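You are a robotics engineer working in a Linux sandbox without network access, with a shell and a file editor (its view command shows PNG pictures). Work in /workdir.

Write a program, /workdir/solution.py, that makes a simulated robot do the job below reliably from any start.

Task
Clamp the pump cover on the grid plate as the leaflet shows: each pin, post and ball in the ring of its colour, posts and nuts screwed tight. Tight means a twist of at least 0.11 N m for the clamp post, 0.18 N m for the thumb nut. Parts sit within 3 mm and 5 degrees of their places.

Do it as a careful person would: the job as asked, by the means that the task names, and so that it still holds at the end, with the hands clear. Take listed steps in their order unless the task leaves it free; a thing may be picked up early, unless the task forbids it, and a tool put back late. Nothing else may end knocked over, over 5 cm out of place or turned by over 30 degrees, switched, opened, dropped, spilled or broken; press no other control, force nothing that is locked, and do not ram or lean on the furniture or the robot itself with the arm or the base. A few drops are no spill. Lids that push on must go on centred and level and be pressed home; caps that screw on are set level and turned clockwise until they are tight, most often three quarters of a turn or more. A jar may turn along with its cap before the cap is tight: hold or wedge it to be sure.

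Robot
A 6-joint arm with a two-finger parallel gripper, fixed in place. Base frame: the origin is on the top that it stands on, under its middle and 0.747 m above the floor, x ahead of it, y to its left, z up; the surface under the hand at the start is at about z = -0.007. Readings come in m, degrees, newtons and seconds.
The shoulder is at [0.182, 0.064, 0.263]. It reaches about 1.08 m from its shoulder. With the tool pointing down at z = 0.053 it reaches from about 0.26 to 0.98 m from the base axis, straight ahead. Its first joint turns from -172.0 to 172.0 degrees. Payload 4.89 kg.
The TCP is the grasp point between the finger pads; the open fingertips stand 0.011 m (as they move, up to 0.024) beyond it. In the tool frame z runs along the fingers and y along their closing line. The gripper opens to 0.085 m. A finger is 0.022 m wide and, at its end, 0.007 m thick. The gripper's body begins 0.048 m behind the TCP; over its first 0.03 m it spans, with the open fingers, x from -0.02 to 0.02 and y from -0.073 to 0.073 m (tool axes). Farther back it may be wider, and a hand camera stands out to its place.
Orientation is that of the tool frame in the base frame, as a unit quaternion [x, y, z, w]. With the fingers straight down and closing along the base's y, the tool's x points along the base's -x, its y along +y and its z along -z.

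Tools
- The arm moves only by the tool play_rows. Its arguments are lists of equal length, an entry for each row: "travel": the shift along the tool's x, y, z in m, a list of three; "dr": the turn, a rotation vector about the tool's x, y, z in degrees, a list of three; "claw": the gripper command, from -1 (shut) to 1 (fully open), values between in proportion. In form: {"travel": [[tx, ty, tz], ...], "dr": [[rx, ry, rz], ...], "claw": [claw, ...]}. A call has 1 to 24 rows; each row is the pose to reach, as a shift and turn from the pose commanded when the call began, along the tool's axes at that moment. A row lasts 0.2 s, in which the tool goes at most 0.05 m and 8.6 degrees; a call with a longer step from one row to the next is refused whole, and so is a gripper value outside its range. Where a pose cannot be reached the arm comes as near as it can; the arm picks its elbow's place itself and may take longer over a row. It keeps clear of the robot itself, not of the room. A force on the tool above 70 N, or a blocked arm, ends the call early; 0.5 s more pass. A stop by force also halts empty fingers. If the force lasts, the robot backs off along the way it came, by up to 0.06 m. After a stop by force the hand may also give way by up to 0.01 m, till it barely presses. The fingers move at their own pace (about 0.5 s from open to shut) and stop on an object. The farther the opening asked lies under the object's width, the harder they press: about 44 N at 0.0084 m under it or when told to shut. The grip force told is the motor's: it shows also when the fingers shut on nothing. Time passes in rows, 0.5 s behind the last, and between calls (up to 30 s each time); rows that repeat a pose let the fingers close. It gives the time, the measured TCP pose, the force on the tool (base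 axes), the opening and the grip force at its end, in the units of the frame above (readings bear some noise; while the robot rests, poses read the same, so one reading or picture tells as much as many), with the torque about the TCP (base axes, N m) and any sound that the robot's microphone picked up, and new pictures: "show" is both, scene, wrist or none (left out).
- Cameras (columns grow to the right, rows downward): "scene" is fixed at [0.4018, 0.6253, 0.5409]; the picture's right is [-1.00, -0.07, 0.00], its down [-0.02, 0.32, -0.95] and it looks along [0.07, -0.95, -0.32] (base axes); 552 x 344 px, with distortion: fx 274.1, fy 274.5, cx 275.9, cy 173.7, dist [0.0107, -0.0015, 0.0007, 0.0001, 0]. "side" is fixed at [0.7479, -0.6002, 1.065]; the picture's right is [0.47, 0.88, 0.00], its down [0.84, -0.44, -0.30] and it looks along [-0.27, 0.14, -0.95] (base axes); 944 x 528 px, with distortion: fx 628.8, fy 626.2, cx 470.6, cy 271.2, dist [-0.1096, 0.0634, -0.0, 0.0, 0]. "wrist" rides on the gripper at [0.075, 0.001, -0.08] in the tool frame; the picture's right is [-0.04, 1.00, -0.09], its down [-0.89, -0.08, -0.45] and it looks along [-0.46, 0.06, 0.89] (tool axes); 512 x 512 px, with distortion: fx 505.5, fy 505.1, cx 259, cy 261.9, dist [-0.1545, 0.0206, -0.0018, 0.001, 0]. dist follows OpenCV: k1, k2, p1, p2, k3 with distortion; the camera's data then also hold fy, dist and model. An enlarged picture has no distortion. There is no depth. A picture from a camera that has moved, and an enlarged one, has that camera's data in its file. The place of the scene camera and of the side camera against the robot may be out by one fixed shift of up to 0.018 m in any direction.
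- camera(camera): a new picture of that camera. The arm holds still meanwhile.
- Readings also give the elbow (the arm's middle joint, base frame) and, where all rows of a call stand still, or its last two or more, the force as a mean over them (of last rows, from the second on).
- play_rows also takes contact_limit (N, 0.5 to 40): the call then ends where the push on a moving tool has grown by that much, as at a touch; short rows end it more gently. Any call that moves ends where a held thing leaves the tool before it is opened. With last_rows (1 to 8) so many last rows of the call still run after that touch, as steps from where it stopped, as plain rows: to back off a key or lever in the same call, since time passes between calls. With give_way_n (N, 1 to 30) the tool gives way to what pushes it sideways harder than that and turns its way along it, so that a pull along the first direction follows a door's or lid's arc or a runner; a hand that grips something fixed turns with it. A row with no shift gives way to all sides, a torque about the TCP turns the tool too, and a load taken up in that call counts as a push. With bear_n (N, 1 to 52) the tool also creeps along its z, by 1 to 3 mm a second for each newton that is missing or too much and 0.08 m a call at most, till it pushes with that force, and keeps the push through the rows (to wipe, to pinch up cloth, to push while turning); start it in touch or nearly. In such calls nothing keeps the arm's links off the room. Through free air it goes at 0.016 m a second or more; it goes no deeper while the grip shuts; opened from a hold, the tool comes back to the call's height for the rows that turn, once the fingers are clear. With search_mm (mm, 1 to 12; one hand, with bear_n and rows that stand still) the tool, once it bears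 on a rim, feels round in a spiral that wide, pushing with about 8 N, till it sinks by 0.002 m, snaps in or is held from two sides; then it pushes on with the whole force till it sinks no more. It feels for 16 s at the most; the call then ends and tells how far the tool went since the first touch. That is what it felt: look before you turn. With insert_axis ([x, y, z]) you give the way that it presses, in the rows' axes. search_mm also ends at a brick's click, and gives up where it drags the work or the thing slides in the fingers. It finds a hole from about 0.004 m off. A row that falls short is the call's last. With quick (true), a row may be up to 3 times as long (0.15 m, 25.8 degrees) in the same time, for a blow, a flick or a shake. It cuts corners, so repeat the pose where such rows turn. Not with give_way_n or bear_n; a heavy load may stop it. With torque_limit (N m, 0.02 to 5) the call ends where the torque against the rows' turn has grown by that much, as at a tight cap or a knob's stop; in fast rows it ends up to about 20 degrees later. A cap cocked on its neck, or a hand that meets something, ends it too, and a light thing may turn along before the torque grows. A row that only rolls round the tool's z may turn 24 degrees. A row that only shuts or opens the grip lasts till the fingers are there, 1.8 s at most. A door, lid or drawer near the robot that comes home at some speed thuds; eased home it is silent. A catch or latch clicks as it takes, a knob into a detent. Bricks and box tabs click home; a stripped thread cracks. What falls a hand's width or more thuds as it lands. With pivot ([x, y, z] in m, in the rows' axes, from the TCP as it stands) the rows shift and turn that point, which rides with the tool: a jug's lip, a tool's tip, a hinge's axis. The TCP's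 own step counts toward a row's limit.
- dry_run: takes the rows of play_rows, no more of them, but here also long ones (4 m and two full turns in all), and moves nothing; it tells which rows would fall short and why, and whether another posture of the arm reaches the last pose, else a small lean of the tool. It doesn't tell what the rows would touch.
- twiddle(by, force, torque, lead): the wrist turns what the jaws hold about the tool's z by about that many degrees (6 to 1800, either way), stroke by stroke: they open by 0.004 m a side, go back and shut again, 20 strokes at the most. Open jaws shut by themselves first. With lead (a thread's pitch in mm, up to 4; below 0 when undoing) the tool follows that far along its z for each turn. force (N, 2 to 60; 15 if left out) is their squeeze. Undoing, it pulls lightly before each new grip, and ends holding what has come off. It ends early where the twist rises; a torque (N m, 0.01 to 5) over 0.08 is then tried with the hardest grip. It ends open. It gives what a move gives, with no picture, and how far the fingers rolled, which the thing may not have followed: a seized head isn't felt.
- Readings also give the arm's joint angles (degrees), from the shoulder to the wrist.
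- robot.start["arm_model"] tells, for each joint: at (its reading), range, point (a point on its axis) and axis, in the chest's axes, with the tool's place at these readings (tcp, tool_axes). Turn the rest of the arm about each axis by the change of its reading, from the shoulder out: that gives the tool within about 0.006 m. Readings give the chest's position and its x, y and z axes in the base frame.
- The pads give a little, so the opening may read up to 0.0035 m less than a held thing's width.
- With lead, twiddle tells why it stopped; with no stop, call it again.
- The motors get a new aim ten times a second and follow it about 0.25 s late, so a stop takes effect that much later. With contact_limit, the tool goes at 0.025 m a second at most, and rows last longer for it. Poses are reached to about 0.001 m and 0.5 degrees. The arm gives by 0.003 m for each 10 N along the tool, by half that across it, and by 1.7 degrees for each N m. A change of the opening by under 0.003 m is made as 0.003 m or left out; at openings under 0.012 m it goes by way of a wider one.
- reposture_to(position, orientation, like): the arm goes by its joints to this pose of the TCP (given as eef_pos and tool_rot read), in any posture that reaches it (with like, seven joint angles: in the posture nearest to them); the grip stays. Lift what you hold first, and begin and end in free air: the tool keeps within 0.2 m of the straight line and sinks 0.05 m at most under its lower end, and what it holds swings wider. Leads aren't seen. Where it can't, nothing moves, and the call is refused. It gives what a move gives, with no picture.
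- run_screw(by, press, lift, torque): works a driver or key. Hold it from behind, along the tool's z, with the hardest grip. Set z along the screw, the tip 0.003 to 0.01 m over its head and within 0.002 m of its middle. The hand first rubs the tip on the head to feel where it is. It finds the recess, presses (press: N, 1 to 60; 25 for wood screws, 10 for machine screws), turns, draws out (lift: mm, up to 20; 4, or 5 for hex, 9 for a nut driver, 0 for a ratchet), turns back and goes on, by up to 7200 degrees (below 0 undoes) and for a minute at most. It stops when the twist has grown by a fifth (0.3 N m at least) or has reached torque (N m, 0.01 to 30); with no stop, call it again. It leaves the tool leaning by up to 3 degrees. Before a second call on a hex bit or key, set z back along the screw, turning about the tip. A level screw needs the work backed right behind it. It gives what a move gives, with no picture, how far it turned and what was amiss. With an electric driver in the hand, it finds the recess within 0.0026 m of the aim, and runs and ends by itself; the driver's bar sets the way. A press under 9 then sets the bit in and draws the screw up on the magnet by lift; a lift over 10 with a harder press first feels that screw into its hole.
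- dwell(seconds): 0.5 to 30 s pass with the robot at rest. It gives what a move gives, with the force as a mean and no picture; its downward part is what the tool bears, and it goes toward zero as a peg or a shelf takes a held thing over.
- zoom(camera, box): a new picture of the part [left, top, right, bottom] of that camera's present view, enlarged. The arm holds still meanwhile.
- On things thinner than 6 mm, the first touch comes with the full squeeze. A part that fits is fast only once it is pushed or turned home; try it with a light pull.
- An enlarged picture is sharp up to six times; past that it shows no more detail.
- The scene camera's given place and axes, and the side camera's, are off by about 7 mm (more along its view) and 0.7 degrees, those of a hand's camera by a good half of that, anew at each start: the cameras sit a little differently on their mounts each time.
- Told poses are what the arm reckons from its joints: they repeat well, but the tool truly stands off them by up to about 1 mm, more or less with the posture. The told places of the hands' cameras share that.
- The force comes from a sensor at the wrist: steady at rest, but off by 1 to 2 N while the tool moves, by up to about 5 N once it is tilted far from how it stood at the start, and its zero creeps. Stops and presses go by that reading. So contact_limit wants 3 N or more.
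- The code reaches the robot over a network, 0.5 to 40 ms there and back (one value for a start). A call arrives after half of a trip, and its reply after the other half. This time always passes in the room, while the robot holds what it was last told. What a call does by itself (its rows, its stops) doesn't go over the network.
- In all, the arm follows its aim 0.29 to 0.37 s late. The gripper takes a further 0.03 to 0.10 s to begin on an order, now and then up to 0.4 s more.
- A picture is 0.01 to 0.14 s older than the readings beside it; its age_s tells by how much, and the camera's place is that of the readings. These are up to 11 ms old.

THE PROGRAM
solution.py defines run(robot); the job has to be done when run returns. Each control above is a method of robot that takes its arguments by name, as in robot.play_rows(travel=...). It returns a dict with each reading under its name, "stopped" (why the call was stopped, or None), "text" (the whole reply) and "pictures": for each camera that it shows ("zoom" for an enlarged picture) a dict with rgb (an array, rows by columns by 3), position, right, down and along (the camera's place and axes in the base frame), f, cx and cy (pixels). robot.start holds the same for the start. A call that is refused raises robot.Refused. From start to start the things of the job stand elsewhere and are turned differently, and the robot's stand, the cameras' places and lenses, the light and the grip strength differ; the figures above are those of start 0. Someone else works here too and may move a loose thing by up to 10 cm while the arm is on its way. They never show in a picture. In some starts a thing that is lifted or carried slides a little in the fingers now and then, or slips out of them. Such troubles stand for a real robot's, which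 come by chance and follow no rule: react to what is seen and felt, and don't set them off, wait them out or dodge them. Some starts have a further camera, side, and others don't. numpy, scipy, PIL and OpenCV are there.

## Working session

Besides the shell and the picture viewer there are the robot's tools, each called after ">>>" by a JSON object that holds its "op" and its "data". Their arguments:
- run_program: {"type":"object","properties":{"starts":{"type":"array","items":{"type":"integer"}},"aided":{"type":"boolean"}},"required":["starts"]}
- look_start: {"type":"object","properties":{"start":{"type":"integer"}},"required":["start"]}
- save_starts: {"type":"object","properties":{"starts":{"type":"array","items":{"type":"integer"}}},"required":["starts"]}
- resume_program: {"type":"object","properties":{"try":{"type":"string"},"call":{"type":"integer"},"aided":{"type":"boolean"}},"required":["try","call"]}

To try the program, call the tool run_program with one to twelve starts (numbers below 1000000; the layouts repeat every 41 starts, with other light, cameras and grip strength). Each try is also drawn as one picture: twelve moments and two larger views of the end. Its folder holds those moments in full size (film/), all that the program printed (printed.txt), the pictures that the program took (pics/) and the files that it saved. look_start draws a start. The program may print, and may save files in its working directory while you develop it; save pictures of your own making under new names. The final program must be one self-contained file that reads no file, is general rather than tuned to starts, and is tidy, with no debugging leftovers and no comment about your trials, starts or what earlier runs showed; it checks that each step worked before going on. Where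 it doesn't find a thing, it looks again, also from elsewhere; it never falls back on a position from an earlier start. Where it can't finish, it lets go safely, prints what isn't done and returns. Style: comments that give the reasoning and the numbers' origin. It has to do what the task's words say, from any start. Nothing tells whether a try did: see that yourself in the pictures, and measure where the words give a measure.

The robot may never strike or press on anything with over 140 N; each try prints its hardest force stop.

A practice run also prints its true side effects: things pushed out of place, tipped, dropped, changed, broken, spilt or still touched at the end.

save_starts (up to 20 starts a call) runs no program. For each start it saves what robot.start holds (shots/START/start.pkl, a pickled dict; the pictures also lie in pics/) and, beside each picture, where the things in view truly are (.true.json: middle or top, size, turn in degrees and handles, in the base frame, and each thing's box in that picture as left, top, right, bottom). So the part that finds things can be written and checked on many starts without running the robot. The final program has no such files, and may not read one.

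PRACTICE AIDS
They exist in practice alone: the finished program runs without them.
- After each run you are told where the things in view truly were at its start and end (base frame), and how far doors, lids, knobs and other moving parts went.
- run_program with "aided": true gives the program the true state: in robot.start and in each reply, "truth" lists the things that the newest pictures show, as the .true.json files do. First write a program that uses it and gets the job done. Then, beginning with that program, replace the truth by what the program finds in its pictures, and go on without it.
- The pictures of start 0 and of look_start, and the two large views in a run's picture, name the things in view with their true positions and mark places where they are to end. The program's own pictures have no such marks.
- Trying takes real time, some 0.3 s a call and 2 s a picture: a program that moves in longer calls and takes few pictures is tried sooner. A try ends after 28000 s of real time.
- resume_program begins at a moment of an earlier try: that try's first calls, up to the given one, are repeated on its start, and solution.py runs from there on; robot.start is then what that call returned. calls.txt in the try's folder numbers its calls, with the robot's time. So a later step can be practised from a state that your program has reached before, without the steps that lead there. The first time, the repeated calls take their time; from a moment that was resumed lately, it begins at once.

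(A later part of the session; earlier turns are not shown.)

```bash
cd /workdir && cat src/d_plate.py src/e_shapes.py src/f_fit.py
```

```text
# --------------------------------------------------------------------- plate

# The kit is drawn to a 30 mm grid; all its sizes scale with the pitch that is measured.
PITCH = 30 * MM
GRID = np.array([(i, j, 0.0) for i in range(-3, 4) for j in range(-2, 3)])
HOLE_RADIUS = 4.9 * MM
RING_RADIUS = 12 * MM


class Plate:
    """The grid plate: its frame lies on the top face at the middle hole, x along its length."""

    def __init__(self, frame, scale):
        self.frame, self.scale = frame, scale
        self.rings = {}  # colour -> hole numbers

    @property
    def holes(self):
        return apply(self.frame, GRID * PITCH * self.scale)

    @property
    def middle(self):
        return self.frame[:3, 3]

    @property
    def table(self):
        """The height of the table, which the plate is bolted onto."""
        return self.middle[2] - 14 * MM * self.scale

    @property
    def body(self):
        return Thing("plate", self.frame, self.scale)

    def around_holes(self, radius, count=24):
        return self.holes[:, None] + circle(count) * radius * self.scale


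def dark_spots(view):
    """Pixels of round spots of a hole's size that are darker than all their surroundings."""
    value = log_image(view.rgb.max(2), 1.0)
    smooth = cv2.GaussianBlur(value, (0, 0), 2.0)
    pixels = np.argwhere(smooth == ndimage.minimum_filter(smooth, 7))[:, ::-1]
    rims = view.on_level(pixels, 0.0)[:, None] + circle(16) * 1.7 * HOLE_RADIUS
    depth = np.percentile(sample(value, view.project(rims)), 15, axis=1) - sample(value, pixels)
    return pixels[depth > 0.15]


def guess_plate(view):
    """The plate from one picture, taken to lie at z = 0, and how many of its holes show."""
    pixels = dark_spots(view)
    if len(pixels) < 10:
        return None, 0
    spots = view.on_level(pixels, 0.0) @ [1, 1j, 0]
    pairs = cKDTree(np.column_stack([spots.real, spots.imag])).query_pairs(1.15 * PITCH)
    best, most = None, 0
    for a, b in sorted(pairs):
        origin, step = spots[a], spots[b] - spots[a]
        if abs(step) < 0.8 * PITCH:
            continue
        for reach in (1.6, 3.2, 8.0):  # grow a square lattice from this pair
            cells = (spots - origin) / step
            near = (abs(cells - cells.round()) < 0.16) & (abs(cells) < reach)
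            if len(np.unique(cells[near].round())) < 4:
                break
            step, origin = np.linalg.lstsq(np.vander(cells[near].round(), 2), spots[near], rcond=None)[0]
        else:
            for quarter in (1, 1j):
                found = np.unique((cells[near] / quarter).round())
                middles = (GRID @ [1, 1j, 0])[:, None]
                within = (abs((found - middles).real) < 3.5) & (abs((found - middles).imag) < 2.5)
                count = within.sum(1)
                if count.max() > most:
                    middle = origin + step * quarter * middles[count.argmax(), 0]
                    frame = shift(middle.real, middle.imag) @ turn("z", np.angle(step * quarter, True))
                    best, most = Plate(frame, abs(step) / PITCH), int(count.max())
    return best, most


def hole_pixels(view, plate, doubt):
    """Numbers and exact pixels of the holes that show, sought within `doubt` of their places."""
    value = log_image(view.rgb.max(2), 0.8)
    linear = np.exp(value)
    guess = view.project(plate.holes)
    spokes = view.project(plate.around_holes(HOLE_RADIUS)) - guess[:, None]
    span = np.linspace(-1, 1, 21) * doubt / view.pixel_size(plate.middle)
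    offsets = np.array(list(itertools.product(span, span)))
    trial = guess[None, :, None] + offsets[:, None, None]
    contrast = sample(value, trial + 1.35 * spokes[:, ::3]) - sample(value, trial + 0.6 * spokes[:, ::3])
    centres = guess + offsets[np.clip(contrast, -0.4, 0.4).sum((1, 2)).argmax()]

    radii = np.linspace(0.5, 1.5, 41)
    basis = np.column_stack([circle(24)[:, :2], np.ones(24)])
    for _ in range(3):  # each spoke's edge is the centroid of its steepest rise
        rays = centres[:, None, None] + spokes[:, :, None] * radii[:, None]
        rise = np.gradient(sample(linear, rays), axis=2)
        rise = np.maximum(rise - 0.5 * rise.max(2, keepdims=True), 1e-9)
        edges = (rise * radii).sum(2) / rise.sum(2)
        fit = np.linalg.lstsq(basis, edges.T, rcond=None)[0]
        centres = centres + fit[0][:, None] * spokes[:, 0] + fit[1][:, None] * spokes[:, 6]
    round_enough = ((edges - (basis @ fit).T).std(1) < 0.05) & (abs(fit[2] - 1) < 0.2)
    good = round_enough & view.holds(rays).all((1, 2))
    return np.flatnonzero(good), centres[good]


def adjust(plate, sightings):
    """Fit the plate, and the camera's seat on its bracket, to (view, holes, pixels) sightings.

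    Returns the plate, the further mount correction and the median miss in metres.
    """
    def unpack(x):
        frame = moved(plate.frame, x[:3]) @ turn("z", np.degrees(x[3]))
        return Plate(frame, plate.scale + x[4]), pose(x[5:8], rotation_matrix(x[8:11]))

    def misses(x):
        fitted, mount = unpack(x)
        result = []
        for (view, numbers, pixels), wobble in zip(sightings, x[11:].reshape(-1, 6)):
            camera = moved(view.frame, wobble[:3]) @ pose(axes=rotation_matrix(wobble[3:])) @ mount
            local = apply(inverse(camera), fitted.holes[numbers])
            seen = view.rays(pixels) @ view.frame[:3, :3]
            result.append((local[:, :2] - seen[:, :2] * local[:, 2:] / seen[:, 2:]).ravel())
        return np.concatenate(result)

    # Expected errors: the mount's and the told poses' from the robot's description.
    spread = np.array([4 * MM] * 3 + [0.01] * 3 + ([0.3 * MM] * 3 + [0.0005] * 3) * len(sightings))
    fit = least_squares(lambda x: np.concatenate([misses(x) / (0.08 * MM), x[5:] / spread]),
                        np.zeros(5 + len(spread)), loss="soft_l1", f_scale=2.0, x_scale=1e-3)
    DBG['wobble'] = fit.x[11:].reshape(-1, 6)  #DEV
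    return (*unpack(fit.x), float(np.median(abs(misses(fit.x)))))


HUES = {"red": 3, "orange": 32, "yellow": 54, "green": 131, "blue": 211}


def hue_gap(tint, colour):
    return abs(wrapped(np.angle(tint, True) - HUES[colour]))


def read_rings(view, plate):
    """The holes that have a ring, by its colour."""
    ring, bare = plate.around_holes(8.5 * MM), plate.around_holes(15 * MM)
    value = log_image(view.rgb.max(2), 1.0)
    brighter = np.median(sample(value, view.project(ring)) - sample(value, view.project(bare)), axis=1)
    rings = {}
    for hole, tint in enumerate(tint_at(view, ring)):
        if np.percentile(abs(tint), 40) > 0.14:
            colour = min(("red", "yellow", "green", "blue"), key=lambda c: np.median(hue_gap(tint, c)))
            rings.setdefault(colour, []).append(hole)
        elif brighter[hole] > 0.25:
            rings.setdefault("white", []).append(hole)
    return rings
# -------------------------------------------------------------------- shapes
# A shape is a list of solids, in millimetres at the kit's nominal size.  Each
# solid gives the edges that it may show to an eye, as points with tangents, and
# the distance of points from it (negative inside).

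EDGE_SPACING = 1.5


def rim(radius, z, x=0.0, y=0.0):
    spokes = circle(max(12, int(2 * np.pi * radius / EDGE_SPACING)))
    return np.hstack([spokes * radius + (x, y, z), np.cross(UP, spokes)])


def stroke(start, end):
    start, end = np.array(start, float), np.array(end, float)
    count = max(1, int(length(end - start) / EDGE_SPACING))
    points = start + (np.arange(count)[:, None] + 0.5) / count * (end - start)
    return np.hstack([points, np.tile(unit(end - start), (count, 1))])


def outside_by(excess):
    """Signed distance from the amounts by which a point exceeds a solid along each axis."""
    return np.sqrt((np.maximum(excess, 0) ** 2).sum(-1)) + np.minimum(excess.max(-1), 0)


class Cylinder:
    def __init__(self, radius, bottom, top, bevel=0.0, bore=0.0):
        self.radius, self.bottom, self.top, self.bevel = radius, bottom, top, bevel
        self.rims = [rim(radius, bottom), rim(radius, top - bevel)]
        if bevel:
            self.rims.append(rim(radius - bevel, top))
        if bore:
            self.rims += [rim(bore, bottom), rim(bore, top)]

    def edges(self, eye):
        result = list(self.rims)
        away = np.hypot(eye[0], eye[1])
        if away > self.radius:
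            for sign in (-1, 1):
                x, y, _ = self.radius * heading(bearing(eye) + sign * np.degrees(np.arccos(self.radius / away)))
                result.append(stroke((x, y, self.bottom), (x, y, self.top - self.bevel)))
        return result

    def distance(self, points):
        x, y, z = np.moveaxis(points, -1, 0)
        radial, above = np.hypot(x, y) - self.radius, z - self.top
        plain = outside_by(np.stack([radial, np.maximum(above, self.bottom - z)], -1))
        return np.maximum(plain, (radial + above + self.bevel) / np.sqrt(2)) if self.bevel else plain


class Sphere:
    def __init__(self, radius, z):
        self.radius, self.middle = radius, z * UP

    def edges(self, eye):
        sine = min(self.radius / length(eye - self.middle), 0.9)
        facing = frame_along(self.middle, eye - self.middle)
        ring = rim(self.radius * np.sqrt(1 - sine ** 2), self.radius * sine)
        return [np.hstack([apply(facing, ring[:, :3]), ring[:, 3:] @ facing[:3, :3].T])]

    def distance(self, points):
        return np.linalg.norm(points - self.middle, axis=-1) - self.radius


class Block:
    def __init__(self, xs, ys, zs, holes=()):
        spans = np.array([xs, ys, zs], float)
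        self.middle, self.half = spans.mean(1), np.ptp(spans, axis=1) / 2
        corners = np.array(list(itertools.product(*spans)))
        self.lines = [stroke(a, b) for a, b in itertools.combinations(corners, 2) if (a != b).sum() == 1]
        self.lines += [rim(radius, z, x, y) for x, y, radius in holes for z in zs]

    def edges(self, eye):
        return self.lines

    def distance(self, points):
        return outside_by(abs(points - self.middle) - self.half)


@functools.lru_cache(maxsize=None)
def hull_of(solid):
    edges = np.vstack([edge for eye in 1000 * np.eye(3) for edge in solid.edges(eye)])
    return np.unique(edges[:, :3], axis=0)


# Measured on enlarged pictures of the parts.  A part's origin is the middle of the
# face that it rests on when fitted, with z up.  A clamp arm's x runs from its hole
# to its nose; the cover's x runs through its two holes and y to its wide side.
SPIGOT = Cylinder(5, -11, 0)
POST = [Cylinder(10.85, 0, 34), Cylinder(4.4, -8, 0), Cylinder(3.6, 34, 52)]
SHAPES = {
    "red post": POST,
    "green post": POST,
    "locating pin": [Cylinder(9, 0.2, 22, bevel=0.5), SPIGOT, Cylinder(4, 22, 32, bevel=2.2)],
    "rest pin": [Cylinder(9, 0.2, 22, bevel=2), SPIGOT],
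    "ball": [Cylinder(9, 0.2, 22, bevel=2), SPIGOT, Cylinder(3.6, 22, 34), Sphere(9.4, 41.7)],
    "nut": [Cylinder(12.65, 7, 19, bevel=0.7, bore=4.9), Cylinder(8, 0, 7, bore=4.9)],
    "clamp arm": [Block((-10.8, 53.8), (-9.8, 9.8), (0.1, 9.9), [(0, 0, 4.6)])],
    "cover": [Block((-47.9, 47.9), (-14.9, 38.8), (0, 12), [(-30, 0, 4.6), (30, 0, 4.6), (0, 16, 9.2)]),
              Cylinder(16, 12, 28, bevel=0.8, bore=9.8)],
    "plate": [Block((-112, 112), (-82, 82), (-14, 0)),
              Block((112, 134), (-11.5, 11.5), (-14, -10)), Block((119, 129), (-5, 5), (-10, -7)),
              Block((-134, -112), (-11.5, 11.5), (-14, -10)), Block((-129, -119), (-5, 5), (-10, -7))],
    "holder": [Block((-80, 80), (-52, 52), (0, 18), [(x, y, 5.7) for x in (-55, 0, 55) for y in (-30, 30)])],
}
ROUND = ("red post", "green post", "locating pin", "rest pin", "ball", "nut")
# The ways that each kind can rest on the table, the handiest first.
RESTS = {kind: [turn("y", tilt) for tilt in (0, 90, 180)] for kind in SHAPES}
RESTS.update({"red post": [turn("y", 90)], "green post": [turn("y", 90)],
              "clamp arm": [np.eye(4), turn("x", 90)], "holder": [np.eye(4)]})


class Thing:
    """A shape at a pose."""

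    def __init__(self, kind, frame, scale):
        self.kind, self.frame, self.scale = kind, frame, scale
        self.solids = SHAPES[kind]
        self.support = 0.0  # the share of its outline that the pictures bore out

    def at(self, frame):
        return Thing(self.kind, frame, self.scale)

    def point(self, x=0.0, y=0.0, z=0.0):
        return apply(self.frame, np.array([x, y, z]) * MM * self.scale)

    @property
    def axis(self):
        return self.frame[:3, 2]

    def edges(self, eye):
        local_eye = apply(inverse(self.frame), eye) / (MM * self.scale)
        edges = np.vstack([edge for solid in self.solids for edge in solid.edges(local_eye)])
        return apply(self.frame, edges[:, :3] * MM * self.scale), edges[:, 3:] @ self.frame[:3, :3].T

    @property
    def hulls(self):
        """For each solid, points that span it."""
        return [apply(self.frame, hull_of(solid) * MM * self.scale) for solid in self.solids]

    @property
    def skeleton(self):
        return np.vstack(self.hulls)

    @property
    def middle(self):
        local = apply(inverse(self.frame), self.skeleton)
        return apply(self.frame, (local.min(0) + local.max(0)) / 2)

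    def resting(self, place, height):
        """The same thing with its middle over a place and its lowest point at this height."""
        return self.at(moved(self.frame, np.append((place - self.middle)[:2], height - self.skeleton[:, 2].min())))

    def trued(self, within=4.0):
        """The same thing exactly upright or lying if it is nearly so; a fit's tilt is a few degrees off."""
        frame = frame_along(self.point(), self.axis) if self.kind in ROUND else self.frame
        for axis in (*frame[:3, :3].T, *-frame[:3, :3].T):
            if angle_between(axis, UP) < within:
                frame = pose(self.middle, rotation_matrix(np.cross(axis, UP))) @ pose(-self.middle) @ frame
        return self.at(frame)

    def surroundings(self, margin):
        """Points that span the thing and a margin round it, to frame a picture with."""
        return (self.skeleton[::4, None] + margin * np.vstack([np.eye(3), -np.eye(3)])).reshape(-1, 3)

    def distance(self, points):
        local = apply(inverse(self.frame), points) / (MM * self.scale)
        return np.min([solid.distance(local) for solid in self.solids], axis=0) * MM * self.scale

    def hides(self, points, eye):
        """Which points this thing hides from the eye, by stepping along the lines of sight."""
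        sights = unit(eye - points)
        along = np.full(len(points), 0.8 * MM)
        hidden = np.zeros(len(points), bool)
        for _ in range(12):
            gap = self.distance(points + sights * along[:, None])
            hidden |= gap < -0.05 * MM
            along += np.maximum(1.2 * gap, 2 * MM)
        return hidden


def behind_fingers(view, points, margin=0.5 * MM):
    """Which points the fingers and their links hide, as boxes in the tool frame."""
    to_tool = inverse(view.tool)
    eye, ends = apply(to_tool, view.eye), apply(to_tool, points)
    half, tip = view.opening / 2, finger_reach(view.opening)
    boxes = [((-11 * MM, half, tip - 38 * MM), (11 * MM, half + 14 * MM, tip)),
             ((-19 * MM, half / 2, -0.1), (19 * MM, half + 34 * MM, tip - 38 * MM))]
    hidden = np.zeros(ends.shape[:-1], bool)
    for (low, high), mirror in itertools.product(boxes, ([1, 1, 1], [1, -1, 1])):
        sights = (ends - eye) * mirror + 1e-12
        first = (np.array(low) - margin - eye * mirror) / sights
        second = (np.array(high) + margin - eye * mirror) / sights
        enter, leave = np.minimum(first, second).max(-1), np.maximum(first, second).min(-1)
        hidden |= (enter < leave) & (enter < 1) & (leave > 0)
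    return hidden
# ----------------------------------------------------------- outline fitting

def blended(view, blur):
    """Brightness and two colour differences; colour counts for more, as shadows don't change it."""
    red, green, blue = np.moveaxis(np.sqrt(view.rgb.astype(np.float32) + 8), 2, 0)
    mix = np.dstack([(red + green + blue) / 3, red - green, (red + green) / 2 - blue])
    return cv2.GaussianBlur(mix, (0, 0), blur)


def edge_image(view):
    """The picture's gradients and their noise level."""
    if "edges" not in view.cache:
        mix = blended(view, 1.3)
        gradient = np.gradient(mix, axis=1), np.gradient(mix, axis=0)
        view.cache["edges"] = *gradient, max(float(np.median(np.linalg.norm(gradient[0], axis=2))), 0.008)
    return view.cache["edges"]


def outline(thing, view, others=()):
    """The edge points of a thing that the view shows, with their pixels and image normals."""
    points, tangents = thing.edges(view.eye)
    shown = ~behind_fingers(view, points)
    for body in (thing, *(other for other in others if length(other.point() - thing.point()) < 0.2)):
        shown &= ~body.hides(points, view.eye)
    pixels = view.project(points)
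    along = view.project(points + tangents * 0.1 * MM) - pixels
    # An edge that points at the eye has no direction in the picture.
    shown &= np.linalg.norm(along, axis=1) > 0.03 * MM / view.pixel_size(points)
    shown &= view.holds(pixels)
    return points[shown], pixels[shown], unit(along[shown, ::-1] * [1, -1])


def nearest_edges(view, pixels, normals, reach):
    """Signed pixel distance along each normal to a clear edge within reach, or nan."""
    across, down, noise = edge_image(view)
    steps = np.arange(-np.ceil(reach) - 1, np.ceil(reach) + 2)
    beside = np.array([-2.0, 0.0, 2.0])[:, None] * (normals[:, ::-1] * [1, -1])[:, None]
    probes = (pixels[:, None] + beside)[:, :, None] + steps[:, None] * normals[:, None, None]
    dx, dy = sample(across, probes).mean(1), sample(down, probes).mean(1)
    nx, ny = normals.T[:, :, None, None]
    strength = np.linalg.norm(dx * nx + dy * ny, axis=2)
    crosswise = np.linalg.norm(dx * ny - dy * nx, axis=2)
    before, here, after = strength[:, :-2], strength[:, 1:-1], strength[:, 2:]
    peak = (here >= before) & (here > after) & (here > 3 * noise) & (here > 1.7 * crosswise[:, 1:-1])
    merit = peak * np.sqrt(here) * np.exp(-(steps[1:-1] / reach) ** 2)
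    pick = np.arange(len(pixels)), merit.argmax(1)
    curve = np.minimum(before[pick] - 2 * here[pick] + after[pick], -1e-9)
    exact = steps[1:-1][pick[1]] + 0.5 * (before[pick] - after[pick]) / curve
    return np.where(merit[pick] > 0, exact, np.nan)


def support(thing, views, others=(), within=0.4 * MM):
    """The share of the thing's outline that has an edge close by in the pictures."""
    hits = [np.zeros(10, bool)]  # so that a barely visible thing earns little
    for view in views:
        points, pixels, normals = outline(thing, view, others)
        if len(points):
            reach = max(1.5, within / view.pixel_size(points[0]))
            hits.append(abs(nearest_edges(view, pixels, normals, reach)) <= reach)
    return float(np.concatenate(hits).mean())


ANY_WAY = (5 * MM,) * 3 + (0.3,) * 3
UPRIGHT = (5 * MM,) * 3 + (1e-5, 1e-5, 0.3)


def refine(thing, views, doubt=2.5 * MM, spread=ANY_WAY, axes=np.eye(3), others=()):
    """Pull a thing's outline onto the edges in the pictures, from up to `doubt` away.

    `spread` tells how far it may be off along and (in radians) about `axes`.  Each picture
    may also slide by about a thousandth of its distance, as the told poses are no truer.
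    """
    freedom = np.kron(np.eye(2), axes) * np.array(spread)
    state = np.zeros(6 + 2 * len(views))
    first, pivot, slid = thing, thing.middle, views
    for reach in [*np.geomspace(doubt, 0.5 * MM, 6), 0.5 * MM]:
        slopes, gaps = [np.zeros((0, len(state)))], [np.zeros(0)]
        for which, view in zip(np.eye(len(views)), slid):
            points, pixels, normals = outline(thing, view, others)
            if not len(points):
                continue
            size = view.pixel_size(pivot)
            gap = nearest_edges(view, pixels, normals, max(2.0, reach / size)) * size
            pull = np.column_stack([((view.project(points + step) - pixels) * normals).sum(1)
                                    for step in np.eye(3) * 1e-5]) * size / 1e-5
            slide = np.kron(which, normals * 0.001 * view.focal * size)
            found = np.isfinite(gap)
            slopes.append(np.hstack([np.hstack([pull, np.cross(points - pivot, pull)]) @ freedom, slide])[found])
            gaps.append(gap[found])
        slope, gap = np.vstack(slopes), np.concatenate(gaps)
        step = np.zeros(len(state))
        for _ in range(4):  # reweighted least squares; neighbouring points share their errors
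            weight = 1 / (1 + ((gap - slope @ step) / (0.35 * reach)) ** 2) ** 2 / reach ** 2
            step = np.linalg.solve(slope.T * weight @ slope + np.eye(len(state)), slope.T @ (weight * gap) - state)
        state += step
        change = freedom @ state[:6]
        thing = first.at(pose(pivot + change[:3], rotation_matrix(change[3:])) @ pose(-pivot) @ first.frame)
        slid = [view.slid(0.001 * by * view.focal) for view, by in zip(views, state[6:].reshape(-1, 2))]
    thing.support = support(thing, slid, others)
    thing.slide = state[6:]  #DEV
    return thing
```

```bash
cd /workdir && cat src/g_room.py src/h_find.py
```

```text
# ---------------------------------------------------------------- free space
# Obstacles are convex fences of planes, and the arm is a cloud of balls.

def fence(points, yaw=0.0, slope=45.0, margin=0.0):
    """Planes round the points, as rows of normal and offset; the margin widens them sideways.

    No plane faces down, so a hand that is clear of a fence can always leave straight up.
    """
    level = apply(turn("z", yaw), circle(12))
    normals = np.vstack([level, level * np.cos(np.radians(slope)) + UP * np.sin(np.radians(slope)), UP])
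    offsets = (points @ normals.T).max(0) + margin * np.linalg.norm(normals[:, :2], axis=1)
    return np.column_stack([normals, offsets])


def fences_of(things, margin=0.0):
    return [fence(hull, bearing(thing.frame[:3, 1]), margin=margin) for thing in things for hull in thing.hulls]


def behind_fence(planes, points, eye):
    """Which points the fence hides from the eye."""
    start, end = points @ planes[:, :3].T - planes[:, 3], planes[:, :3] @ eye - planes[:, 3]
    crossing = start / (start - end + 1e-12)
    enter = np.where(start > end, crossing, 0).max(-1, initial=0)
    leave = np.where(start < end, crossing, 1).min(-1, initial=1)
    return enter < leave


def clearance(balls, fences):
    """The least room between the balls (x, y, z, radius) and the fences."""
    beyond = balls[:, :3] @ fences[..., :3].reshape(-1, 3).T - fences[..., 3].ravel()
    return float((beyond.reshape(len(balls), len(fences), -1).max(2).min(1) - balls[:, 3]).min())


def box_points(xs, ys, zs, spacing=np.inf):
    sides = [np.linspace(low, high, 2 + int((high - low) / spacing)) for low, high in (xs, ys, zs)]
    return np.stack(np.meshgrid(*sides), -1).reshape(-1, 3)


def as_balls(points, radius=0.0):
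    return np.column_stack([points, np.full(len(points), radius)])


@functools.lru_cache(maxsize=None)
def hand_balls(opening):
    """The hand in the tool frame; its outline was measured, in mm, on the fixed cameras' pictures."""
    half, tip = opening / 2 / MM, finger_reach(opening) / MM
    finger = np.vstack([
        as_balls(box_points((-11, 11), (half, half + 7), (tip - 3, tip), 4)),
        as_balls(box_points((-11, 11), (half, half + 13), (tip - 38, tip - 6), 7)),
        *[as_balls(np.linspace((x, half + 17, tip - 50), (x, 58, -68), 4), 16) for x in (-6, 6)]])
    body = [(0, y, z, 24) for y in (-26, 0, 26) for z in (-72, -95)]
    body += [(0, 0, z, 48) for z in (-135, -170, -205)]
    body += [(80, 0, -100, 32), (50, 0, -110, 26), (-38, 0, -103, 32)]  # camera, bracket, plug
    return np.vstack([finger, finger * [1, -1, 1, 1], body]) * MM


# The robot's own parts, measured on pictures; the radii include the berth that it keeps from itself.
LINK_RADIUS = 65 * MM
UPPER_ARM_RADIUS = 80 * MM
SLAB = fence(box_points((-0.12, 0.15), (-0.215, 0.131), (0.0, 0.10)))
COLUMNS = np.array([fence(circle(12) * 0.08 + (0.06, 0.0, 0.34)),
                    fence(circle(12) * 0.045 + (-0.085, -0.16, 2.0))])
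HIGH = 0.38  # a tool height that clears the leaflet's stand, about 0.3 tall, before it is mapped
TRAVEL_ROOM = 12 * MM  # the arm cuts corners at speed


class Space:
    """Tells where the arm has room, and finds ways between poses."""

    def __init__(self, kinematics, table, fences):
        self.kinematics = kinematics
        table_top = fence(box_points((-2, 2), (-2, 2), (table, table)))
        self.fences = np.array([table_top, *fences])

    def room(self, tool, opening, load=None, leeway=0.0):
        """Clearance of arm, hand and load (points in the tool frame); -inf if out of reach.

        A way may use `leeway` (0 to 1) of the reserve that a goal keeps from the arm's own limits.
        """
        posture = self.kinematics.solve(tool)
        if posture is None or self.kinematics.slack(posture[0]) < -4 * leeway:
            return -np.inf
        line, hand = posture[1], hand_balls(round(opening, 3))
        if load is not None:
            hand = np.vstack([hand, as_balls(load)])
        hand = np.column_stack([apply(tool, hand[:, :3]), hand[:, 3]])
        balls = np.vstack([hand, as_balls(np.linspace(line[2:-1], line[3:], 7).reshape(-1, 3), LINK_RADIUS)])
        from_upper_arm = (cdist(hand[:, :3], np.linspace(line[0], line[1], 12)).min(1) - hand[:, 3]).min()
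        if min(from_upper_arm - UPPER_ARM_RADIUS, clearance(balls, COLUMNS)) < -8 * MM * leeway:
            return -np.inf
        return clearance(balls, self.fences)

    def glide(self, start, end, bulge):
        """Poses along a line or a bow; the hand turns as its joints do, so that none runs out."""
        postures = [self.kinematics.solve(tool) for tool in (start, end)]
        if any(posture is None for posture in postures):
            return None
        first, last = (posture[0] for posture in postures)
        offset = end[:3, 3] - start[:3, 3]
        aside = bulge * unit(np.cross(UP, offset))
        poses = [start]
        for k in np.linspace(0, 1, 2 + int(max(length(offset) / (35 * MM), abs(last - first)[3:].max() / 7)))[1:]:
            poses += line_of_poses(poses[-1], pose(start[:3, 3] + k * offset + np.sin(np.pi * k) * aside,
                                                   self.kinematics.tool_axes(first + k * (last - first))))
        return poses

    def route(self, start, goal, opening, load=None):
        """Up, across and down again, no higher than needed: what slips out should not fall far."""
        for height, bulge in itertools.product(np.arange(0.05, 0.5, 0.015), (0.0, 0.06, -0.06)):
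            over_start, over_goal = (raised(tool, max(0.0, height - tool[2, 3])) for tool in (start, goal))
            across = self.glide(over_start, over_goal, bulge)
            if across and all(self.room(tool, opening, load, 1) > TRAVEL_ROOM for tool in [over_goal] + across):
                return line_of_poses(start, over_start, 20 * MM) + across + line_of_poses(over_goal, goal, 20 * MM)
        return None
# ------------------------------------------------------------ finding things

def stereo_points(views):
    """Points of printed matter, from features matched between neighbouring views."""
    sift, matcher = cv2.SIFT_create(contrastThreshold=0.02), cv2.BFMatcher()
    features = [(view, *sift.detectAndCompute(cv2.cvtColor(view.rgb, cv2.COLOR_RGB2GRAY), None))
                for view in views]
    clouds = [np.zeros((0, 3))]
    for (a, keys_a, codes_a), (b, keys_b, codes_b) in zip(features, features[1:]):
        if min(len(keys_a), len(keys_b)) < 2:
            continue
        pixels = np.reshape([(keys_a[best.queryIdx].pt, keys_b[best.trainIdx].pt)
                             for best, second in matcher.knnMatch(codes_a, codes_b, 2)
                             if best.distance < 0.8 * second.distance], (-1, 2, 2))
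        rays = np.stack([a.rays(pixels[:, 0]), b.rays(pixels[:, 1])], 1)
        points = meeting_point(np.array([a.eye, b.eye]), rays)
        clouds.append(points[np.linalg.norm(a.project(points) - pixels[:, 0], axis=1) < 2.0])
    return np.vstack(clouds)


def leaflet_fence(views, plate, side):
    """A fence round the leaning sheet that stands on this side (+1 or -1) of the plate, or None."""
    points = stereo_points(views)
    x, y, z = apply(inverse(plate.frame), points).T
    points = points[(abs(x) < 0.6) & (side * y > 0.1) & (side * y < 0.6) & (z > 0) & (z < HIGH)]
    if len(points) < 40:
        return None
    sheet = points[:0]
    for a, b, c in np.random.default_rng(0).choice(points, (400, 3)):
        normal = unit(np.cross(b - a, c - a))
        near = points[abs((points - a) @ normal) < 4 * MM]
        if length(normal) > 0.5 and abs(normal[2]) < 0.8 and len(near) > len(sheet):
            sheet = near
    if len(sheet) < 40:
        return None
    sheet = sheet[(cdist(sheet, sheet) < 0.03).sum(1) >= 4]  # lone points are mismatches
    normal = np.linalg.svd(sheet - sheet.mean(0), full_matrices=False)[2][2]
    normal *= np.sign(normal @ (views[0].eye - sheet[0]))
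    face = frame_along(sheet.mean(0), normal)  # its x runs down the sheet
    local = apply(inverse(face), sheet)
    border = 15 * MM  # blank paper round the print
    foot = (plate.table - face[2, 3]) / face[2, 0]
    corners = apply(face, box_points((local[:, 0].min() - border, foot),
                                     (local[:, 1].min() - border, local[:, 1].max() + border), (0, 0)))
    behind = corners - 0.3 * heading(bearing(normal))  # the stand and the bench's back rail
    DBG['leaf'] = sheet, corners  #DEV
    return fence(np.vstack([corners, behind]), bearing(normal), max(0, 90 - angle_between(normal, UP)), 3 * MM)


def silhouettes(view, hulls, margin=4):
    """A mask of the pixels that these convex point sets cover, widened by a few pixels."""
    mask = np.zeros(view.rgb.shape[:2], np.uint8)
    for points in hulls:
        cv2.fillConvexPoly(mask, cv2.convexHull(view.project(points).round().astype(np.int32)), 1)
    return cv2.dilate(mask, np.ones((2 * margin + 1,) * 2)) > 0


def unexplained_slopes(view, plate, things):
    """The picture's gradients, less those of the plate's markings and of the known things."""
    rings = plate.around_holes(RING_RADIUS)[sum(plate.rings.values(), [])]
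    known = silhouettes(view, [*rings, *(hull for thing in things for hull in thing.hulls)])
    # Between the holes the plate is plain; its lettered border and its lugs at least have no colour.
    field = silhouettes(view, [plate.around_holes(3 * MM).reshape(-1, 3)], 0)
    grey = silhouettes(view, plate.body.hulls) & ~field | silhouettes(view, plate.around_holes(HOLE_RADIUS))
    image = np.dstack([log_image(view.rgb, 1.2).mean(2), cv2.GaussianBlur(tints(view), (0, 0), 1.0)])
    novel = ~np.dstack([known | grey, known, known])
    return [slope * novel for slope in np.gradient(image, axis=(1, 0))]


class Survey:
    """Overlapping pictures of the table, to find the spots where something not yet known lies."""

    CELL = 5 * MM

    def __init__(self, views, plate, screens):
        self.views, self.plate = views, plate
        x, y = np.meshgrid(np.arange(-0.62, 0.62, self.CELL), np.arange(-0.38, 0.38, self.CELL))
        self.ground = apply(plate.frame, np.dstack([x, y, 0 * x]))
        self.pixels = [view.project(self.ground) for view in views]
        self.shown = []
        for view, pixels in zip(views, self.pixels):
            hidden = behind_fingers(view, self.ground, 2 * MM)
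            for screen in screens:
                hidden |= behind_fence(screen, self.ground, view.eye)
            self.shown.append(view.holds(pixels) & ~ndimage.binary_dilation(hidden, iterations=2))

    def stir(self, things):
        """From 0 to 1, how much unexplained detail the views agree on; straight edges don't count."""
        votes = []
        for view, pixels in zip(self.views, self.pixels):
            dx, dy = unexplained_slopes(view, self.plate, things)
            xx, xy, yy = (cv2.GaussianBlur((a * b).sum(2), (0, 0), 6) for a, b in ((dx, dx), (dx, dy), (dy, dy)))
            weaker = (xx + yy) / 2 - np.hypot((xx - yy) / 2, xy)
            weaker = cv2.dilate(np.maximum(weaker - 2 * np.median(weaker), 0), np.ones((7, 7)))
            votes.append(sample(weaker / (weaker + 0.02 ** 2), pixels))
        stir = (np.array(votes) * self.shown).sum(0) / np.maximum(np.sum(self.shown, 0), 1.5)
        return cv2.GaussianBlur(stir, (0, 0), 1.5)

    def best_views(self, point):
        """The two views that show this point from nearest."""
        cell = np.unravel_index(np.linalg.norm(self.ground - point, axis=2).argmin(), self.ground.shape[:2])
        showing = [view for view, shown in zip(self.views, self.shown) if shown[cell]]
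        return sorted(showing, key=lambda view: length(view.project(point) - view.centre * (1, 0.8)))[:2]

    def spots(self, things):
        """The places worth a closer look, the likeliest first."""
        stir = self.stir(things)
        peaks = (stir == ndimage.maximum_filter(stir, 5)) & (stir > 0.12)
        return self.ground[peaks][np.argsort(-stir[peaks])]


class EdgeChart:
    """A view's edges, sorted by direction and laid out on the level plane through a point."""

    DIRECTIONS = 12

    def __init__(self, view, middle, cell, half, known):
        self.view, self.middle, self.cell, self.half = view, middle, cell, half
        x, y = np.meshgrid(*[np.arange(-half, half + 1) * cell] * 2)
        pixels = view.project(middle + np.dstack([x, y, 0 * x]))
        image = sample(blended(view, max(1.0, 0.6 * cell / view.pixel_size(middle))), pixels)
        dx, dy = np.gradient(image, axis=(1, 0))
        xx, xy, yy = (dx * dx).sum(2), (dx * dy).sum(2), (dy * dy).sum(2)
        shown = view.holds(pixels)
        noise = 12 * np.median((xx + yy)[shown]) if shown.any() else 1.0
        shown &= sample(np.uint8(silhouettes(view, [hull for thing in known for hull in thing.hulls])), pixels) == 0
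        self.layers = []
        for c, s, _ in circle(2 * self.DIRECTIONS)[:self.DIRECTIONS]:
            share = ((c * c * xx + 2 * c * s * xy + s * s * yy) / (xx + yy + 1e-9)) ** 5
            layer = (shown * share * (xx + yy) / (xx + yy + noise)).astype(np.float32)
            self.layers.append(cv2.GaussianBlur(cv2.dilate(layer, np.ones((3, 3))), (0, 0), 1.0))

    def cells(self, points):
        flat = self.view.eye + (points - self.view.eye) * (
            (self.middle[2] - self.view.eye[2]) / (points[..., 2:] - self.view.eye[2]))
        return (flat - self.middle)[..., :2] / self.cell

    def matches(self, thing, reach):
        """How well the thing's outline meets the edges, for each shift of up to `reach` cells."""
        points, tangents = (a[::2] for a in thing.edges(self.view.eye))
        shown = ~thing.hides(points, self.view.eye)
        places = self.cells(points[shown])
        along = self.cells((points + 0.1 * MM * tangents)[shown]) - places
        layers = (np.arctan2(along[:, 0], -along[:, 1]) / np.pi * self.DIRECTIONS).round().astype(int)
        corners = np.clip(places.round().astype(int) + self.half - reach, 0, 2 * (self.half - reach))
        side = 2 * reach + 1
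        return sum(self.layers[k % self.DIRECTIONS][y:y + side, x:x + side]
                   for k, (x, y) in zip(layers, corners)) / len(places)


def attitudes(kind, tilts):
    """The ways a thing may be turned, with its axis at these angles from upright."""
    if kind in ROUND:
        return [turn("z", yaw) @ turn("y", tilt) for tilt in tilts
                for yaw in np.linspace(0, 360, 1 + int(47 * np.sin(np.radians(tilt))), endpoint=False)]
    # A flat thing lies on a face, or is propped up a little by something low.
    tips = [rest for rest in RESTS[kind] if round(angle_between(rest[:3, 2], UP)) in tilts]
    tips += [turn(axis, sign * 18) for axis in "xy" for sign in (-1, 1) if 15 in tilts]
    return [turn("z", yaw) @ tip for tip in tips for yaw in range(0, 360, 6)]


def hunt(kind, tilts, views, spot, plate, others, spread=ANY_WAY):
    """The best fit of a thing of this kind that lies at the spot, on the table or on something low."""
    model = Thing(kind, np.eye(4), plate.scale)
    radius = np.linalg.norm(model.skeleton - model.middle, axis=1).max()
    cell = max(0.6 * MM, radius / 50)
    reach = int((radius + 15 * MM) / cell)
    known = [thing for thing in others if thing.kind not in ("plate", "holder")]
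    charts = [EdgeChart(view, spot, cell, reach + int(1.3 * radius / cell), known) for view in views]
    guesses = []
    for attitude in attitudes(kind, tilts):
        thing = model.at(attitude).resting(spot, plate.table)
        matches = [chart.matches(thing, reach) for chart in charts]
        trials = []
        for height in np.arange(0, 19 * MM, 4 * cell):
            total = sum(np.roll(match, -chart.cells(spot + height * UP).round().astype(int), (1, 0))
                        for chart, match in zip(charts, matches))
            y, x = np.array(np.unravel_index(total.argmax(), total.shape)) - reach
            trials.append((total.max(), moved(thing.frame, (x * cell, y * cell, height))))
        guesses.append(max(trials, key=lambda trial: trial[0]))
    distinct = []
    for _, frame in sorted(guesses, key=lambda guess: -guess[0]):
        if len(distinct) < 3 and all(cdist(model.at(frame).skeleton[::3], model.at(other).skeleton).min(1).max()
                                     > 0.2 * radius for other in distinct):
            distinct.append(frame)
            DBG.setdefault('guess', []).append(round(float(_) / len(views), 2))  #DEV
    fits = [refine(model.at(frame), views, 4 * cell, spread, others=others) for frame in distinct]
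    DBG['fits'] = fits  #DEV
    return max(fits, key=lambda fit: fit.support)


COLOURS = {"red post": ("red",), "green post": ("green",), "locating pin": ("blue",), "rest pin": ("yellow",),
           "nut": ("yellow", "orange"), "clamp arm": ("orange",), "ball": (), "cover": ()}
# Outline support: a right fit gets 0.65 to 0.97, a wrong one up to 0.5 and bare table 0.15.
SURE, LIKELY = 0.68, 0.52


def coloured(tint, colours):
    """Which of these tints are of one of the colours."""
    return (abs(tint) > 0.2) & np.any([hue_gap(tint, colour) < 17 for colour in colours], axis=0)


def colour_fits(thing, views):
    tint = np.vstack([tints(view)[silhouettes(view, thing.hulls[:1], 0)] for view in views]) @ np.array([1, 1j])
    strong = (abs(tint) > 0.2).sum()
    if not COLOURS[thing.kind]:
        return strong < 0.3 * len(tint)
    return coloured(tint, COLOURS[thing.kind]).sum() > max(0.5 * strong, 0.08 * len(tint))  # brass glares white


def identify(kinds, views, spot, plate, others):
    """The part, of one of these kinds, that the close views show at the spot, or None."""
    disc = spot + (circle(24) * np.linspace(2, 26, 13)[:, None, None] * MM).reshape(-1, 3)
    tint = np.concatenate([tint_at(view, disc) for view in views])
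    gaudy = [kind for kind in kinds if COLOURS[kind] and coloured(tint, COLOURS[kind]).mean() > 0.01]
    plain = [kind for kind in kinds if not COLOURS[kind]]
    fits = []
    for leaning, group in itertools.product((False, True), (gaudy, plain)):
        for kind in group:
            tilts = [tilt for tilt in range(0, 181, 15) if bool(tilt % 90) == leaning]
            fit = hunt(kind, tilts, views, spot, plate, others)
            fits += [fit] if colour_fits(fit, views) else []
        best = max(fits, key=lambda fit: fit.support, default=None)
        if best and best.support > SURE:
            break
    DBG['all'] = [(f.kind, round(f.support, 2)) for f in fits]  #DEV
    return best if best and best.support > LIKELY else None
```

```bash
cd /workdir && cat src/i_bench.py src/j_grip.py
```

```text
# ------------------------------------------------------------- the bench's map

KIT = ["red post", "green post", "ball", "rest pin", "locating pin", "locating pin", "cover",
       "clamp arm", "clamp arm", "nut", "nut", "holder"]
RINGS = {"red": 1, "green": 1, "white": 1, "yellow": 1, "blue": 2}
PRESENT = 0.45  # the support below which a part is not where it was thought to be


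class Bench:
    """What is known of the things on the table, and the looking that keeps it true."""

    def __init__(self, arm):
        self.arm = arm
        self.plate = None
        self.screens = [SLAB]  # fences round what is tall enough to block the view
        self.loose, self.fitted = [], []
        self.ground = []  # points known to be on the table
        self.failed_grips = []

    def others(self, thing=None):
        """All that is known, but for this thing."""
        return [self.plate.body, *(other for other in self.loose + self.fitted if other is not thing)]

    def space(self, margin=0.0, things=None):
        if self.plate is None:
            return Space(self.arm.kinematics, 0.0, self.screens)
        things = self.others() if things is None else things
        return Space(self.arm.kinematics, self.plate.table, self.screens + fences_of(things, margin))

    def missing(self):
        known = collections.Counter(thing.kind for thing in self.loose + self.fitted)
        return list(collections.Counter(KIT) - known)

    def travel(self, goal, load=None):
        """Take the tool to the goal round all that is known; tells whether it got there."""
        route = self.space().route(self.arm.tool, goal, max(self.arm.gap, self.arm.opening), load)
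        return bool(route) and self.arm.follow(route + [goal] * 2)

    def face(self, target, height=HIGH, side=None, lean=0, unlike=()):
        """Aim the camera at a target, along a line of sight unlike those of the given views.

        `side` is the hand's turn from facing away from the base, `lean` its tilt toward the
        base; both are wishes, and give way to what is in reach and in clear sight.
        """
        arm, space = self.arm, self.space()
        arm.gap = FULL_OPENING
        yaw = bearing(-arm.tool[:3, 0]) if side is None else bearing(target) + side
        changes = itertools.product(range(-165, 181, 15), range(-30, 31, 10), np.arange(height, HIGH + MM, 0.07))
        tries = 0
        for swing, tip, level in sorted(changes, key=lambda c: abs(c[0]) / 25 + abs(c[1]) / 10 + c[2] / 0.02):
            tool = shift(z=level) @ turn("z", yaw + swing) @ turn("y", 180 + lean + tip)
            camera = arm.view_from(tool)
            tool = moved(tool, target - camera.on_level(camera.centre * (1, 0.85), target[2]))
            eye = arm.view_from(tool).eye
            sight = as_balls(np.linspace(target + 0.04 * unit(eye - target), eye, 30), 0.02)
            if (angle_between(eye - target, UP) > 60 or clearance(sight, np.array(self.screens)) < 0
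                    or any(angle_between(eye - target, view.eye - target) < 30 for view in unlike)
                    or space.room(tool, FULL_OPENING) < 2 * TRAVEL_ROOM):
                continue
            if self.travel(tool):
                return True
            tries += 1
            if tries == 6:
                break
        dbg('cannot face', target, tries)  #DEV
        return False

    def close_ups(self, points, height=None):
        """Enlarged pictures of these points from two sides, by default from about 0.2 m."""
        target, views = points.mean(0), []
        for _ in range(2):
            if self.face(target, height or target[2] + 0.11, unlike=views):
                views.append(self.arm.close_up(points))
        if not views:
            raise Setback("no clear view")
        return views

    def find_plate(self):
        for radius, turned in itertools.product((0.6, 0.85, 0.4), (-25, -50, 0, -75, 25, 50, -100, 75)):
            if not self.face(radius * heading(turned), side=0):
                continue
            plate, holes = guess_plate(self.arm.picture())
            for lean in (10, -5):  # a plate seen in part is misplaced, so centre on it and look again
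                if holes < 15 or not self.face(plate.middle, side=0, lean=lean):
                    break
                view = self.arm.picture()
                plate, holes = guess_plate(view)
                if holes < 31:  # a grid that is out by a row or a column has 30 at most
                    continue
                plate.rings = read_rings(view, plate)
                if {colour: len(found) for colour, found in plate.rings.items()} == RINGS:
                    self.plate = plate
                    return
        raise Setback("the grid plate was not found")

    def find_leaflet(self):
        """The leaflet stands along one of the plate's long sides, most likely the yellow ring's."""
        plate = self.plate
        likely = np.sign(GRID[plate.rings["yellow"][0], 1] + 0.5)
        for side in (likely, -likely):
            views = []
            for x in (-0.2, -0.07, 0.07, 0.2):
                target = apply(plate.frame, (x, side * 0.33, 0.15))
                if self.face(target, side=bearing(side * plate.frame[:3, 1]) - bearing(target), lean=-30):
                    views.append(self.arm.picture())
            planes = leaflet_fence(views, plate, side)
            if planes is not None:
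                self.screens.append(planes)
                return views, side
        raise Setback("the leaflet's stand was not found, so the arm cannot keep clear of it")

    def calibrate(self):
        """Measure the plate, and the camera's seat on the hand, from views that differ in every way."""
        plate, sightings = self.plate, []
        mount, miss = np.eye(4), np.inf
        for height, side, lean in [(0.3, 0, 20), (0.2, 0, -15), (0.16, 70, 0), (0.3, 150, 0),
                                   (0.16, -70, 0), (0.11, 0, 10)]:
            if not self.face(plate.middle, height, side, lean):
                continue
            view = self.arm.close_up(plate.around_holes(15 * MM).reshape(-1, 3))
            holes, pixels = hole_pixels(view, plate, 12 * MM)
            if len(holes) >= 12:
                sightings.append((view, holes, pixels))
            if len(sightings) >= 2:
                plate, mount, miss = adjust(plate, sightings)
        dbg('calib', [len(s[1]) for s in sightings], plate.middle, bearing(plate.frame[:3, 0]), plate.scale, miss)  #DEV
        if len(sightings) < 4 or miss > 0.15 * MM:
            raise Setback("the plate's holes could not be measured")
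        plate.rings, self.plate = self.plate.rings, plate
        self.arm.mount_error = self.arm.mount_error @ mount
        return mount

    def set_up(self):
        self.plate, self.screens = None, [SLAB]
        self.find_plate()
        views, side = self.find_leaflet()
        mount = self.calibrate()
        for view in views:
            view.frame = view.frame @ mount
        truer = leaflet_fence(views, self.plate, side)
        self.screens[1] = self.screens[1] if truer is None else truer
        self.ground = list(self.plate.body.hulls[0])

    def survey(self, side, spread):
        """Picture the table; drop what is no longer at its place, and examine what is new."""
        plate, views = self.plate, []
        for y, xs in ((-0.13, np.linspace(-0.36, 0.36, 5)), (0.13, np.linspace(0.36, -0.36, 5))):
            for x in xs:
                if self.face(apply(plate.frame, (spread * x, spread * y, 0)), side=side):
                    views.append(self.arm.picture())
        survey = Survey(views, plate, self.screens)
        keep(f"survey{int(self.arm.reading['time_s'])}", dict(views=views, plate=plate, screens=self.screens))  #DEV
        self.loose = [thing for thing in self.loose
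                      if refine(thing, survey.best_views(thing.middle), others=self.others(thing)).support > LIKELY]
        tried = []
        while self.missing() and len(tried) < 30:
            spots = [spot for spot in survey.spots(self.loose + self.fitted)
                     if all(length(spot - other) > 15 * MM for other in tried)]
            if not spots:
                break
            thing = self.examine(spots[0], survey)
            dbg('spot', spots[0], thing and tell(thing), DBG.get('all'))  #DEV
            if thing is None:
                tried.append(spots[0])
            else:
                self.loose.append(thing)
                self.ground.append(thing.middle)

    def examine(self, spot, survey):
        kinds = self.missing()
        if "holder" in kinds:  # large and only an obstacle, so the survey's own pictures will do
            kinds.remove("holder")
            views = survey.best_views(spot)
            holder = hunt("holder", [0], views, spot, self.plate, self.others(), UPRIGHT) if views else None
            if holder and holder.support > LIKELY:
                return holder.resting(holder.middle, self.plate.table)
        try:
            views = self.close_ups(spot + circle(12) * 0.07, HIGH) if kinds else None
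        except Setback:
            return None
        keep(f"spot{int(self.arm.reading['time_s'])}", dict(views=views, spot=spot))  #DEV
        return identify(kinds, views, spot, self.plate, self.others()) if views else None

    def take_stock(self):
        """Find all of the kit; what is hidden from one side is sought from another, and farther out."""
        for side, spread in ((0, 1.0), (120, 1.3), (-120, 0.8)):
            self.survey(side, spread)
            if not self.missing():
                return

    def measure(self, part):
        """A loose part's exact pose from a fresh, close look, entered in the map."""
        views = self.close_ups(part.surroundings(12 * MM))
        fit = refine(part, views, 4 * MM, others=self.others(part))
        if fit.support < SURE:
            fit = identify([part.kind], views, np.append(part.middle[:2], self.plate.middle[2]),
                           self.plate, self.others(part))
        snap('measure', views, [fit] if fit else [])  #DEV
        if fit is None:
            raise Astray(f"the {part.kind} is no longer where it was")
        dbg('measured', tell(fit), (fit.middle - part.middle) * 1000)  #DEV
        self.loose[self.loose.index(part)] = part = fit.trued()
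        return part
# --------------------------------------------------------------------- grips

Handle = collections.namedtuple("Handle", "frame width cost")  # mm; the jaws close along the frame's y
Grip = collections.namedtuple("Grip", "tool width cost")
Transfer = collections.namedtuple("Transfer", "grip gap target")


def round_handles(z, width):
    return [Handle(shift(z=z) @ turn("z", spin), width, 0) for spin in range(0, 360, 15)]


def flat_handles(frame, width, cost):
    return [Handle(frame @ turn("z", spin), width, cost) for spin in (0, 180)]


def end_handles(bottom, top):
    """By its two ends, for a part that lies so close to something that no finger fits beside it."""
    return [handle for aside in (0, -6, 6)
            for handle in flat_handles(shift(y=aside, z=(bottom + top) / 2) @ turn("x", 90), top - bottom, MAKESHIFT)]


MAKESHIFT = 100  # the cost of a grip that is good enough only to move a part on the table
HANDLES = {
    "red post": round_handles(20, 21.7) + end_handles(-8, 52),
    "green post": round_handles(20, 21.7) + end_handles(-8, 52),
    "locating pin": round_handles(15.5, 18) + end_handles(-11, 32),
    "rest pin": round_handles(15.5, 18) + end_handles(-11, 22),
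    "ball": round_handles(15.5, 18.4) + end_handles(-11, 51),
    "nut": round_handles(14, 25.3),
    "clamp arm": [handle for x in (19, 9, 29, 39) for handle in flat_handles(shift(x, 0, 5), 19.6, abs(x - 19))]
    + flat_handles(shift(21.5, 0, 5) @ turn("z", 90), 64.6, MAKESHIFT),
    "cover": round_handles(21.5, 32) + [handle for x in (0, -35, 35)
                                        for handle in flat_handles(shift(x, 12, 6), 53.7, MAKESHIFT)],
}
LEAST_ROOM = 0.8 * MM
# How carefully a grip keeps off its neighbours: the margin round them and the jaws' spare opening.
ROOMY, SNUG, TIGHT = (4 * MM, 12 * MM), (1.5 * MM, 8 * MM), (0.0, 5 * MM)


def tilt_of(tool):
    return angle_between(tool[:3, 2], -UP)


def grips_on(part):
    """All the ways to take hold of a part from above, the best first."""
    grips = []
    for handle, lean in itertools.product(HANDLES[part.kind], range(0, 360, 15)):
        axes = (part.frame @ handle.frame @ turn("y", lean))[:3, :3]
        across, closing, along = abs(axes[2])
        if axes[2, 2] > -0.45 or closing > 0.35:  # the hand leans 63 degrees at most, the jaws 20
            continue
        # The fingertips go 6 mm past the handle, or less where the table is in the way;
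        # the bite is how far their lowest corner then reaches below the handle.
        width = handle.width * MM * part.scale
        tool = pose(part.point(*handle.frame[:3, 3]), axes) @ shift(z=6 * MM - finger_reach(width))
        full = 6 * along + 11 * across
        for bite in {full, *(min(full, less) for less in (8.5, 7, 5, 3))}:
            cost = handle.cost + 0.5 * tilt_of(tool) + 100 * closing + 3 * (full - bite)
            grips.append(Grip(raised(tool, (full - bite) * MM), width, cost))
    return sorted(grips, key=lambda grip: grip.cost)


def plan_transfer(bench, part, targets, care, makeshift):
    """The best grip that takes the part to one of the target poses, or None.

    Targets are pairs of a thing and a cost.
    """
    margin, spare = care
    here = bench.space(margin)
    spaces = [bench.space(margin, [*bench.others(part), target]) for target, _ in targets]

    def strain(space, tool, width):
        """What speaks against this pose of the hand: inf if it doesn't fit, also a hand's breadth higher."""
        if min(space.room(tool, width + spare), space.room(tool, width + 2 * margin + 3 * MM),
               space.room(raised(tool, 0.07), width + spare)) < LEAST_ROOM:
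            return np.inf
        return max(0.0, 20 - space.kinematics.slack(space.kinematics.solve(tool)[0]))

    best, lowest = None, np.inf
    for grip in grips_on(part):
        if grip.cost >= min(lowest, np.inf if makeshift else MAKESHIFT):
            break
        cost = grip.cost + strain(here, grip.tool, grip.width)
        cost += sum(30 for tried in bench.failed_grips if np.allclose(tried, grip.tool, atol=0.4)
                    and length(tried[:3, 3] - grip.tool[:3, 3]) < 0.02)
        for (target, extra), there in zip(targets, spaces):
            tool = target.frame @ inverse(part.frame) @ grip.tool
            # With the camera on the upper side it looks along the part, and judges its aim best.
            total = cost + extra + 0.5 * tilt_of(tool) + 5 * (1 - tool[2, 0])
            if total < lowest and tilt_of(tool) < 63:
                total += strain(there, tool, grip.width)
                if total < lowest:
                    best, lowest = Transfer(grip, grip.width + spare, target), total
    return best


def parking_places(bench, part):
    """Poses for a part on clear stretches of the table in easy reach, with their costs."""
    plate = bench.plate
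    x, y = np.meshgrid(np.arange(-0.4, 0.4, 0.02), np.arange(-0.24, 0.24, 0.02))
    places = apply(plate.frame, np.column_stack([x.ravel(), y.ravel(), 0 * x.ravel()]))
    places = places[Delaunay(np.array(bench.ground)[:, :2]).find_simplex(places[:, :2]) >= 0]
    places[:, 2] = plate.table
    fences = np.array(bench.screens + fences_of(bench.others(part)))
    free = np.array([clearance(as_balls(place[None]), fences) for place in places])
    awkward = np.maximum(abs(np.linalg.norm(places, axis=1) - 0.6) - 0.17, 0)
    costs = 1000 * np.maximum(0.07 - free, 0) + 500 * awkward + 40 * np.linalg.norm(places - part.middle, axis=1)
    chosen = []
    for index in np.argsort(costs):
        if len(chosen) < 3 and all(length(places[index] - places[other]) > 0.06 for other in chosen):
            chosen.append(index)
    rests = RESTS[part.kind][:2]
    targets = [(part.at(turn("z", yaw) @ rest).resting(places[index], plate.table), costs[index] + 80 * rank)
               for index in chosen for rank, rest in enumerate(rests) for yaw in range(0, 360, 30)]
    return [(target, cost) for target, cost in targets if clearance(as_balls(target.skeleton), fences) > 10 * MM]
```

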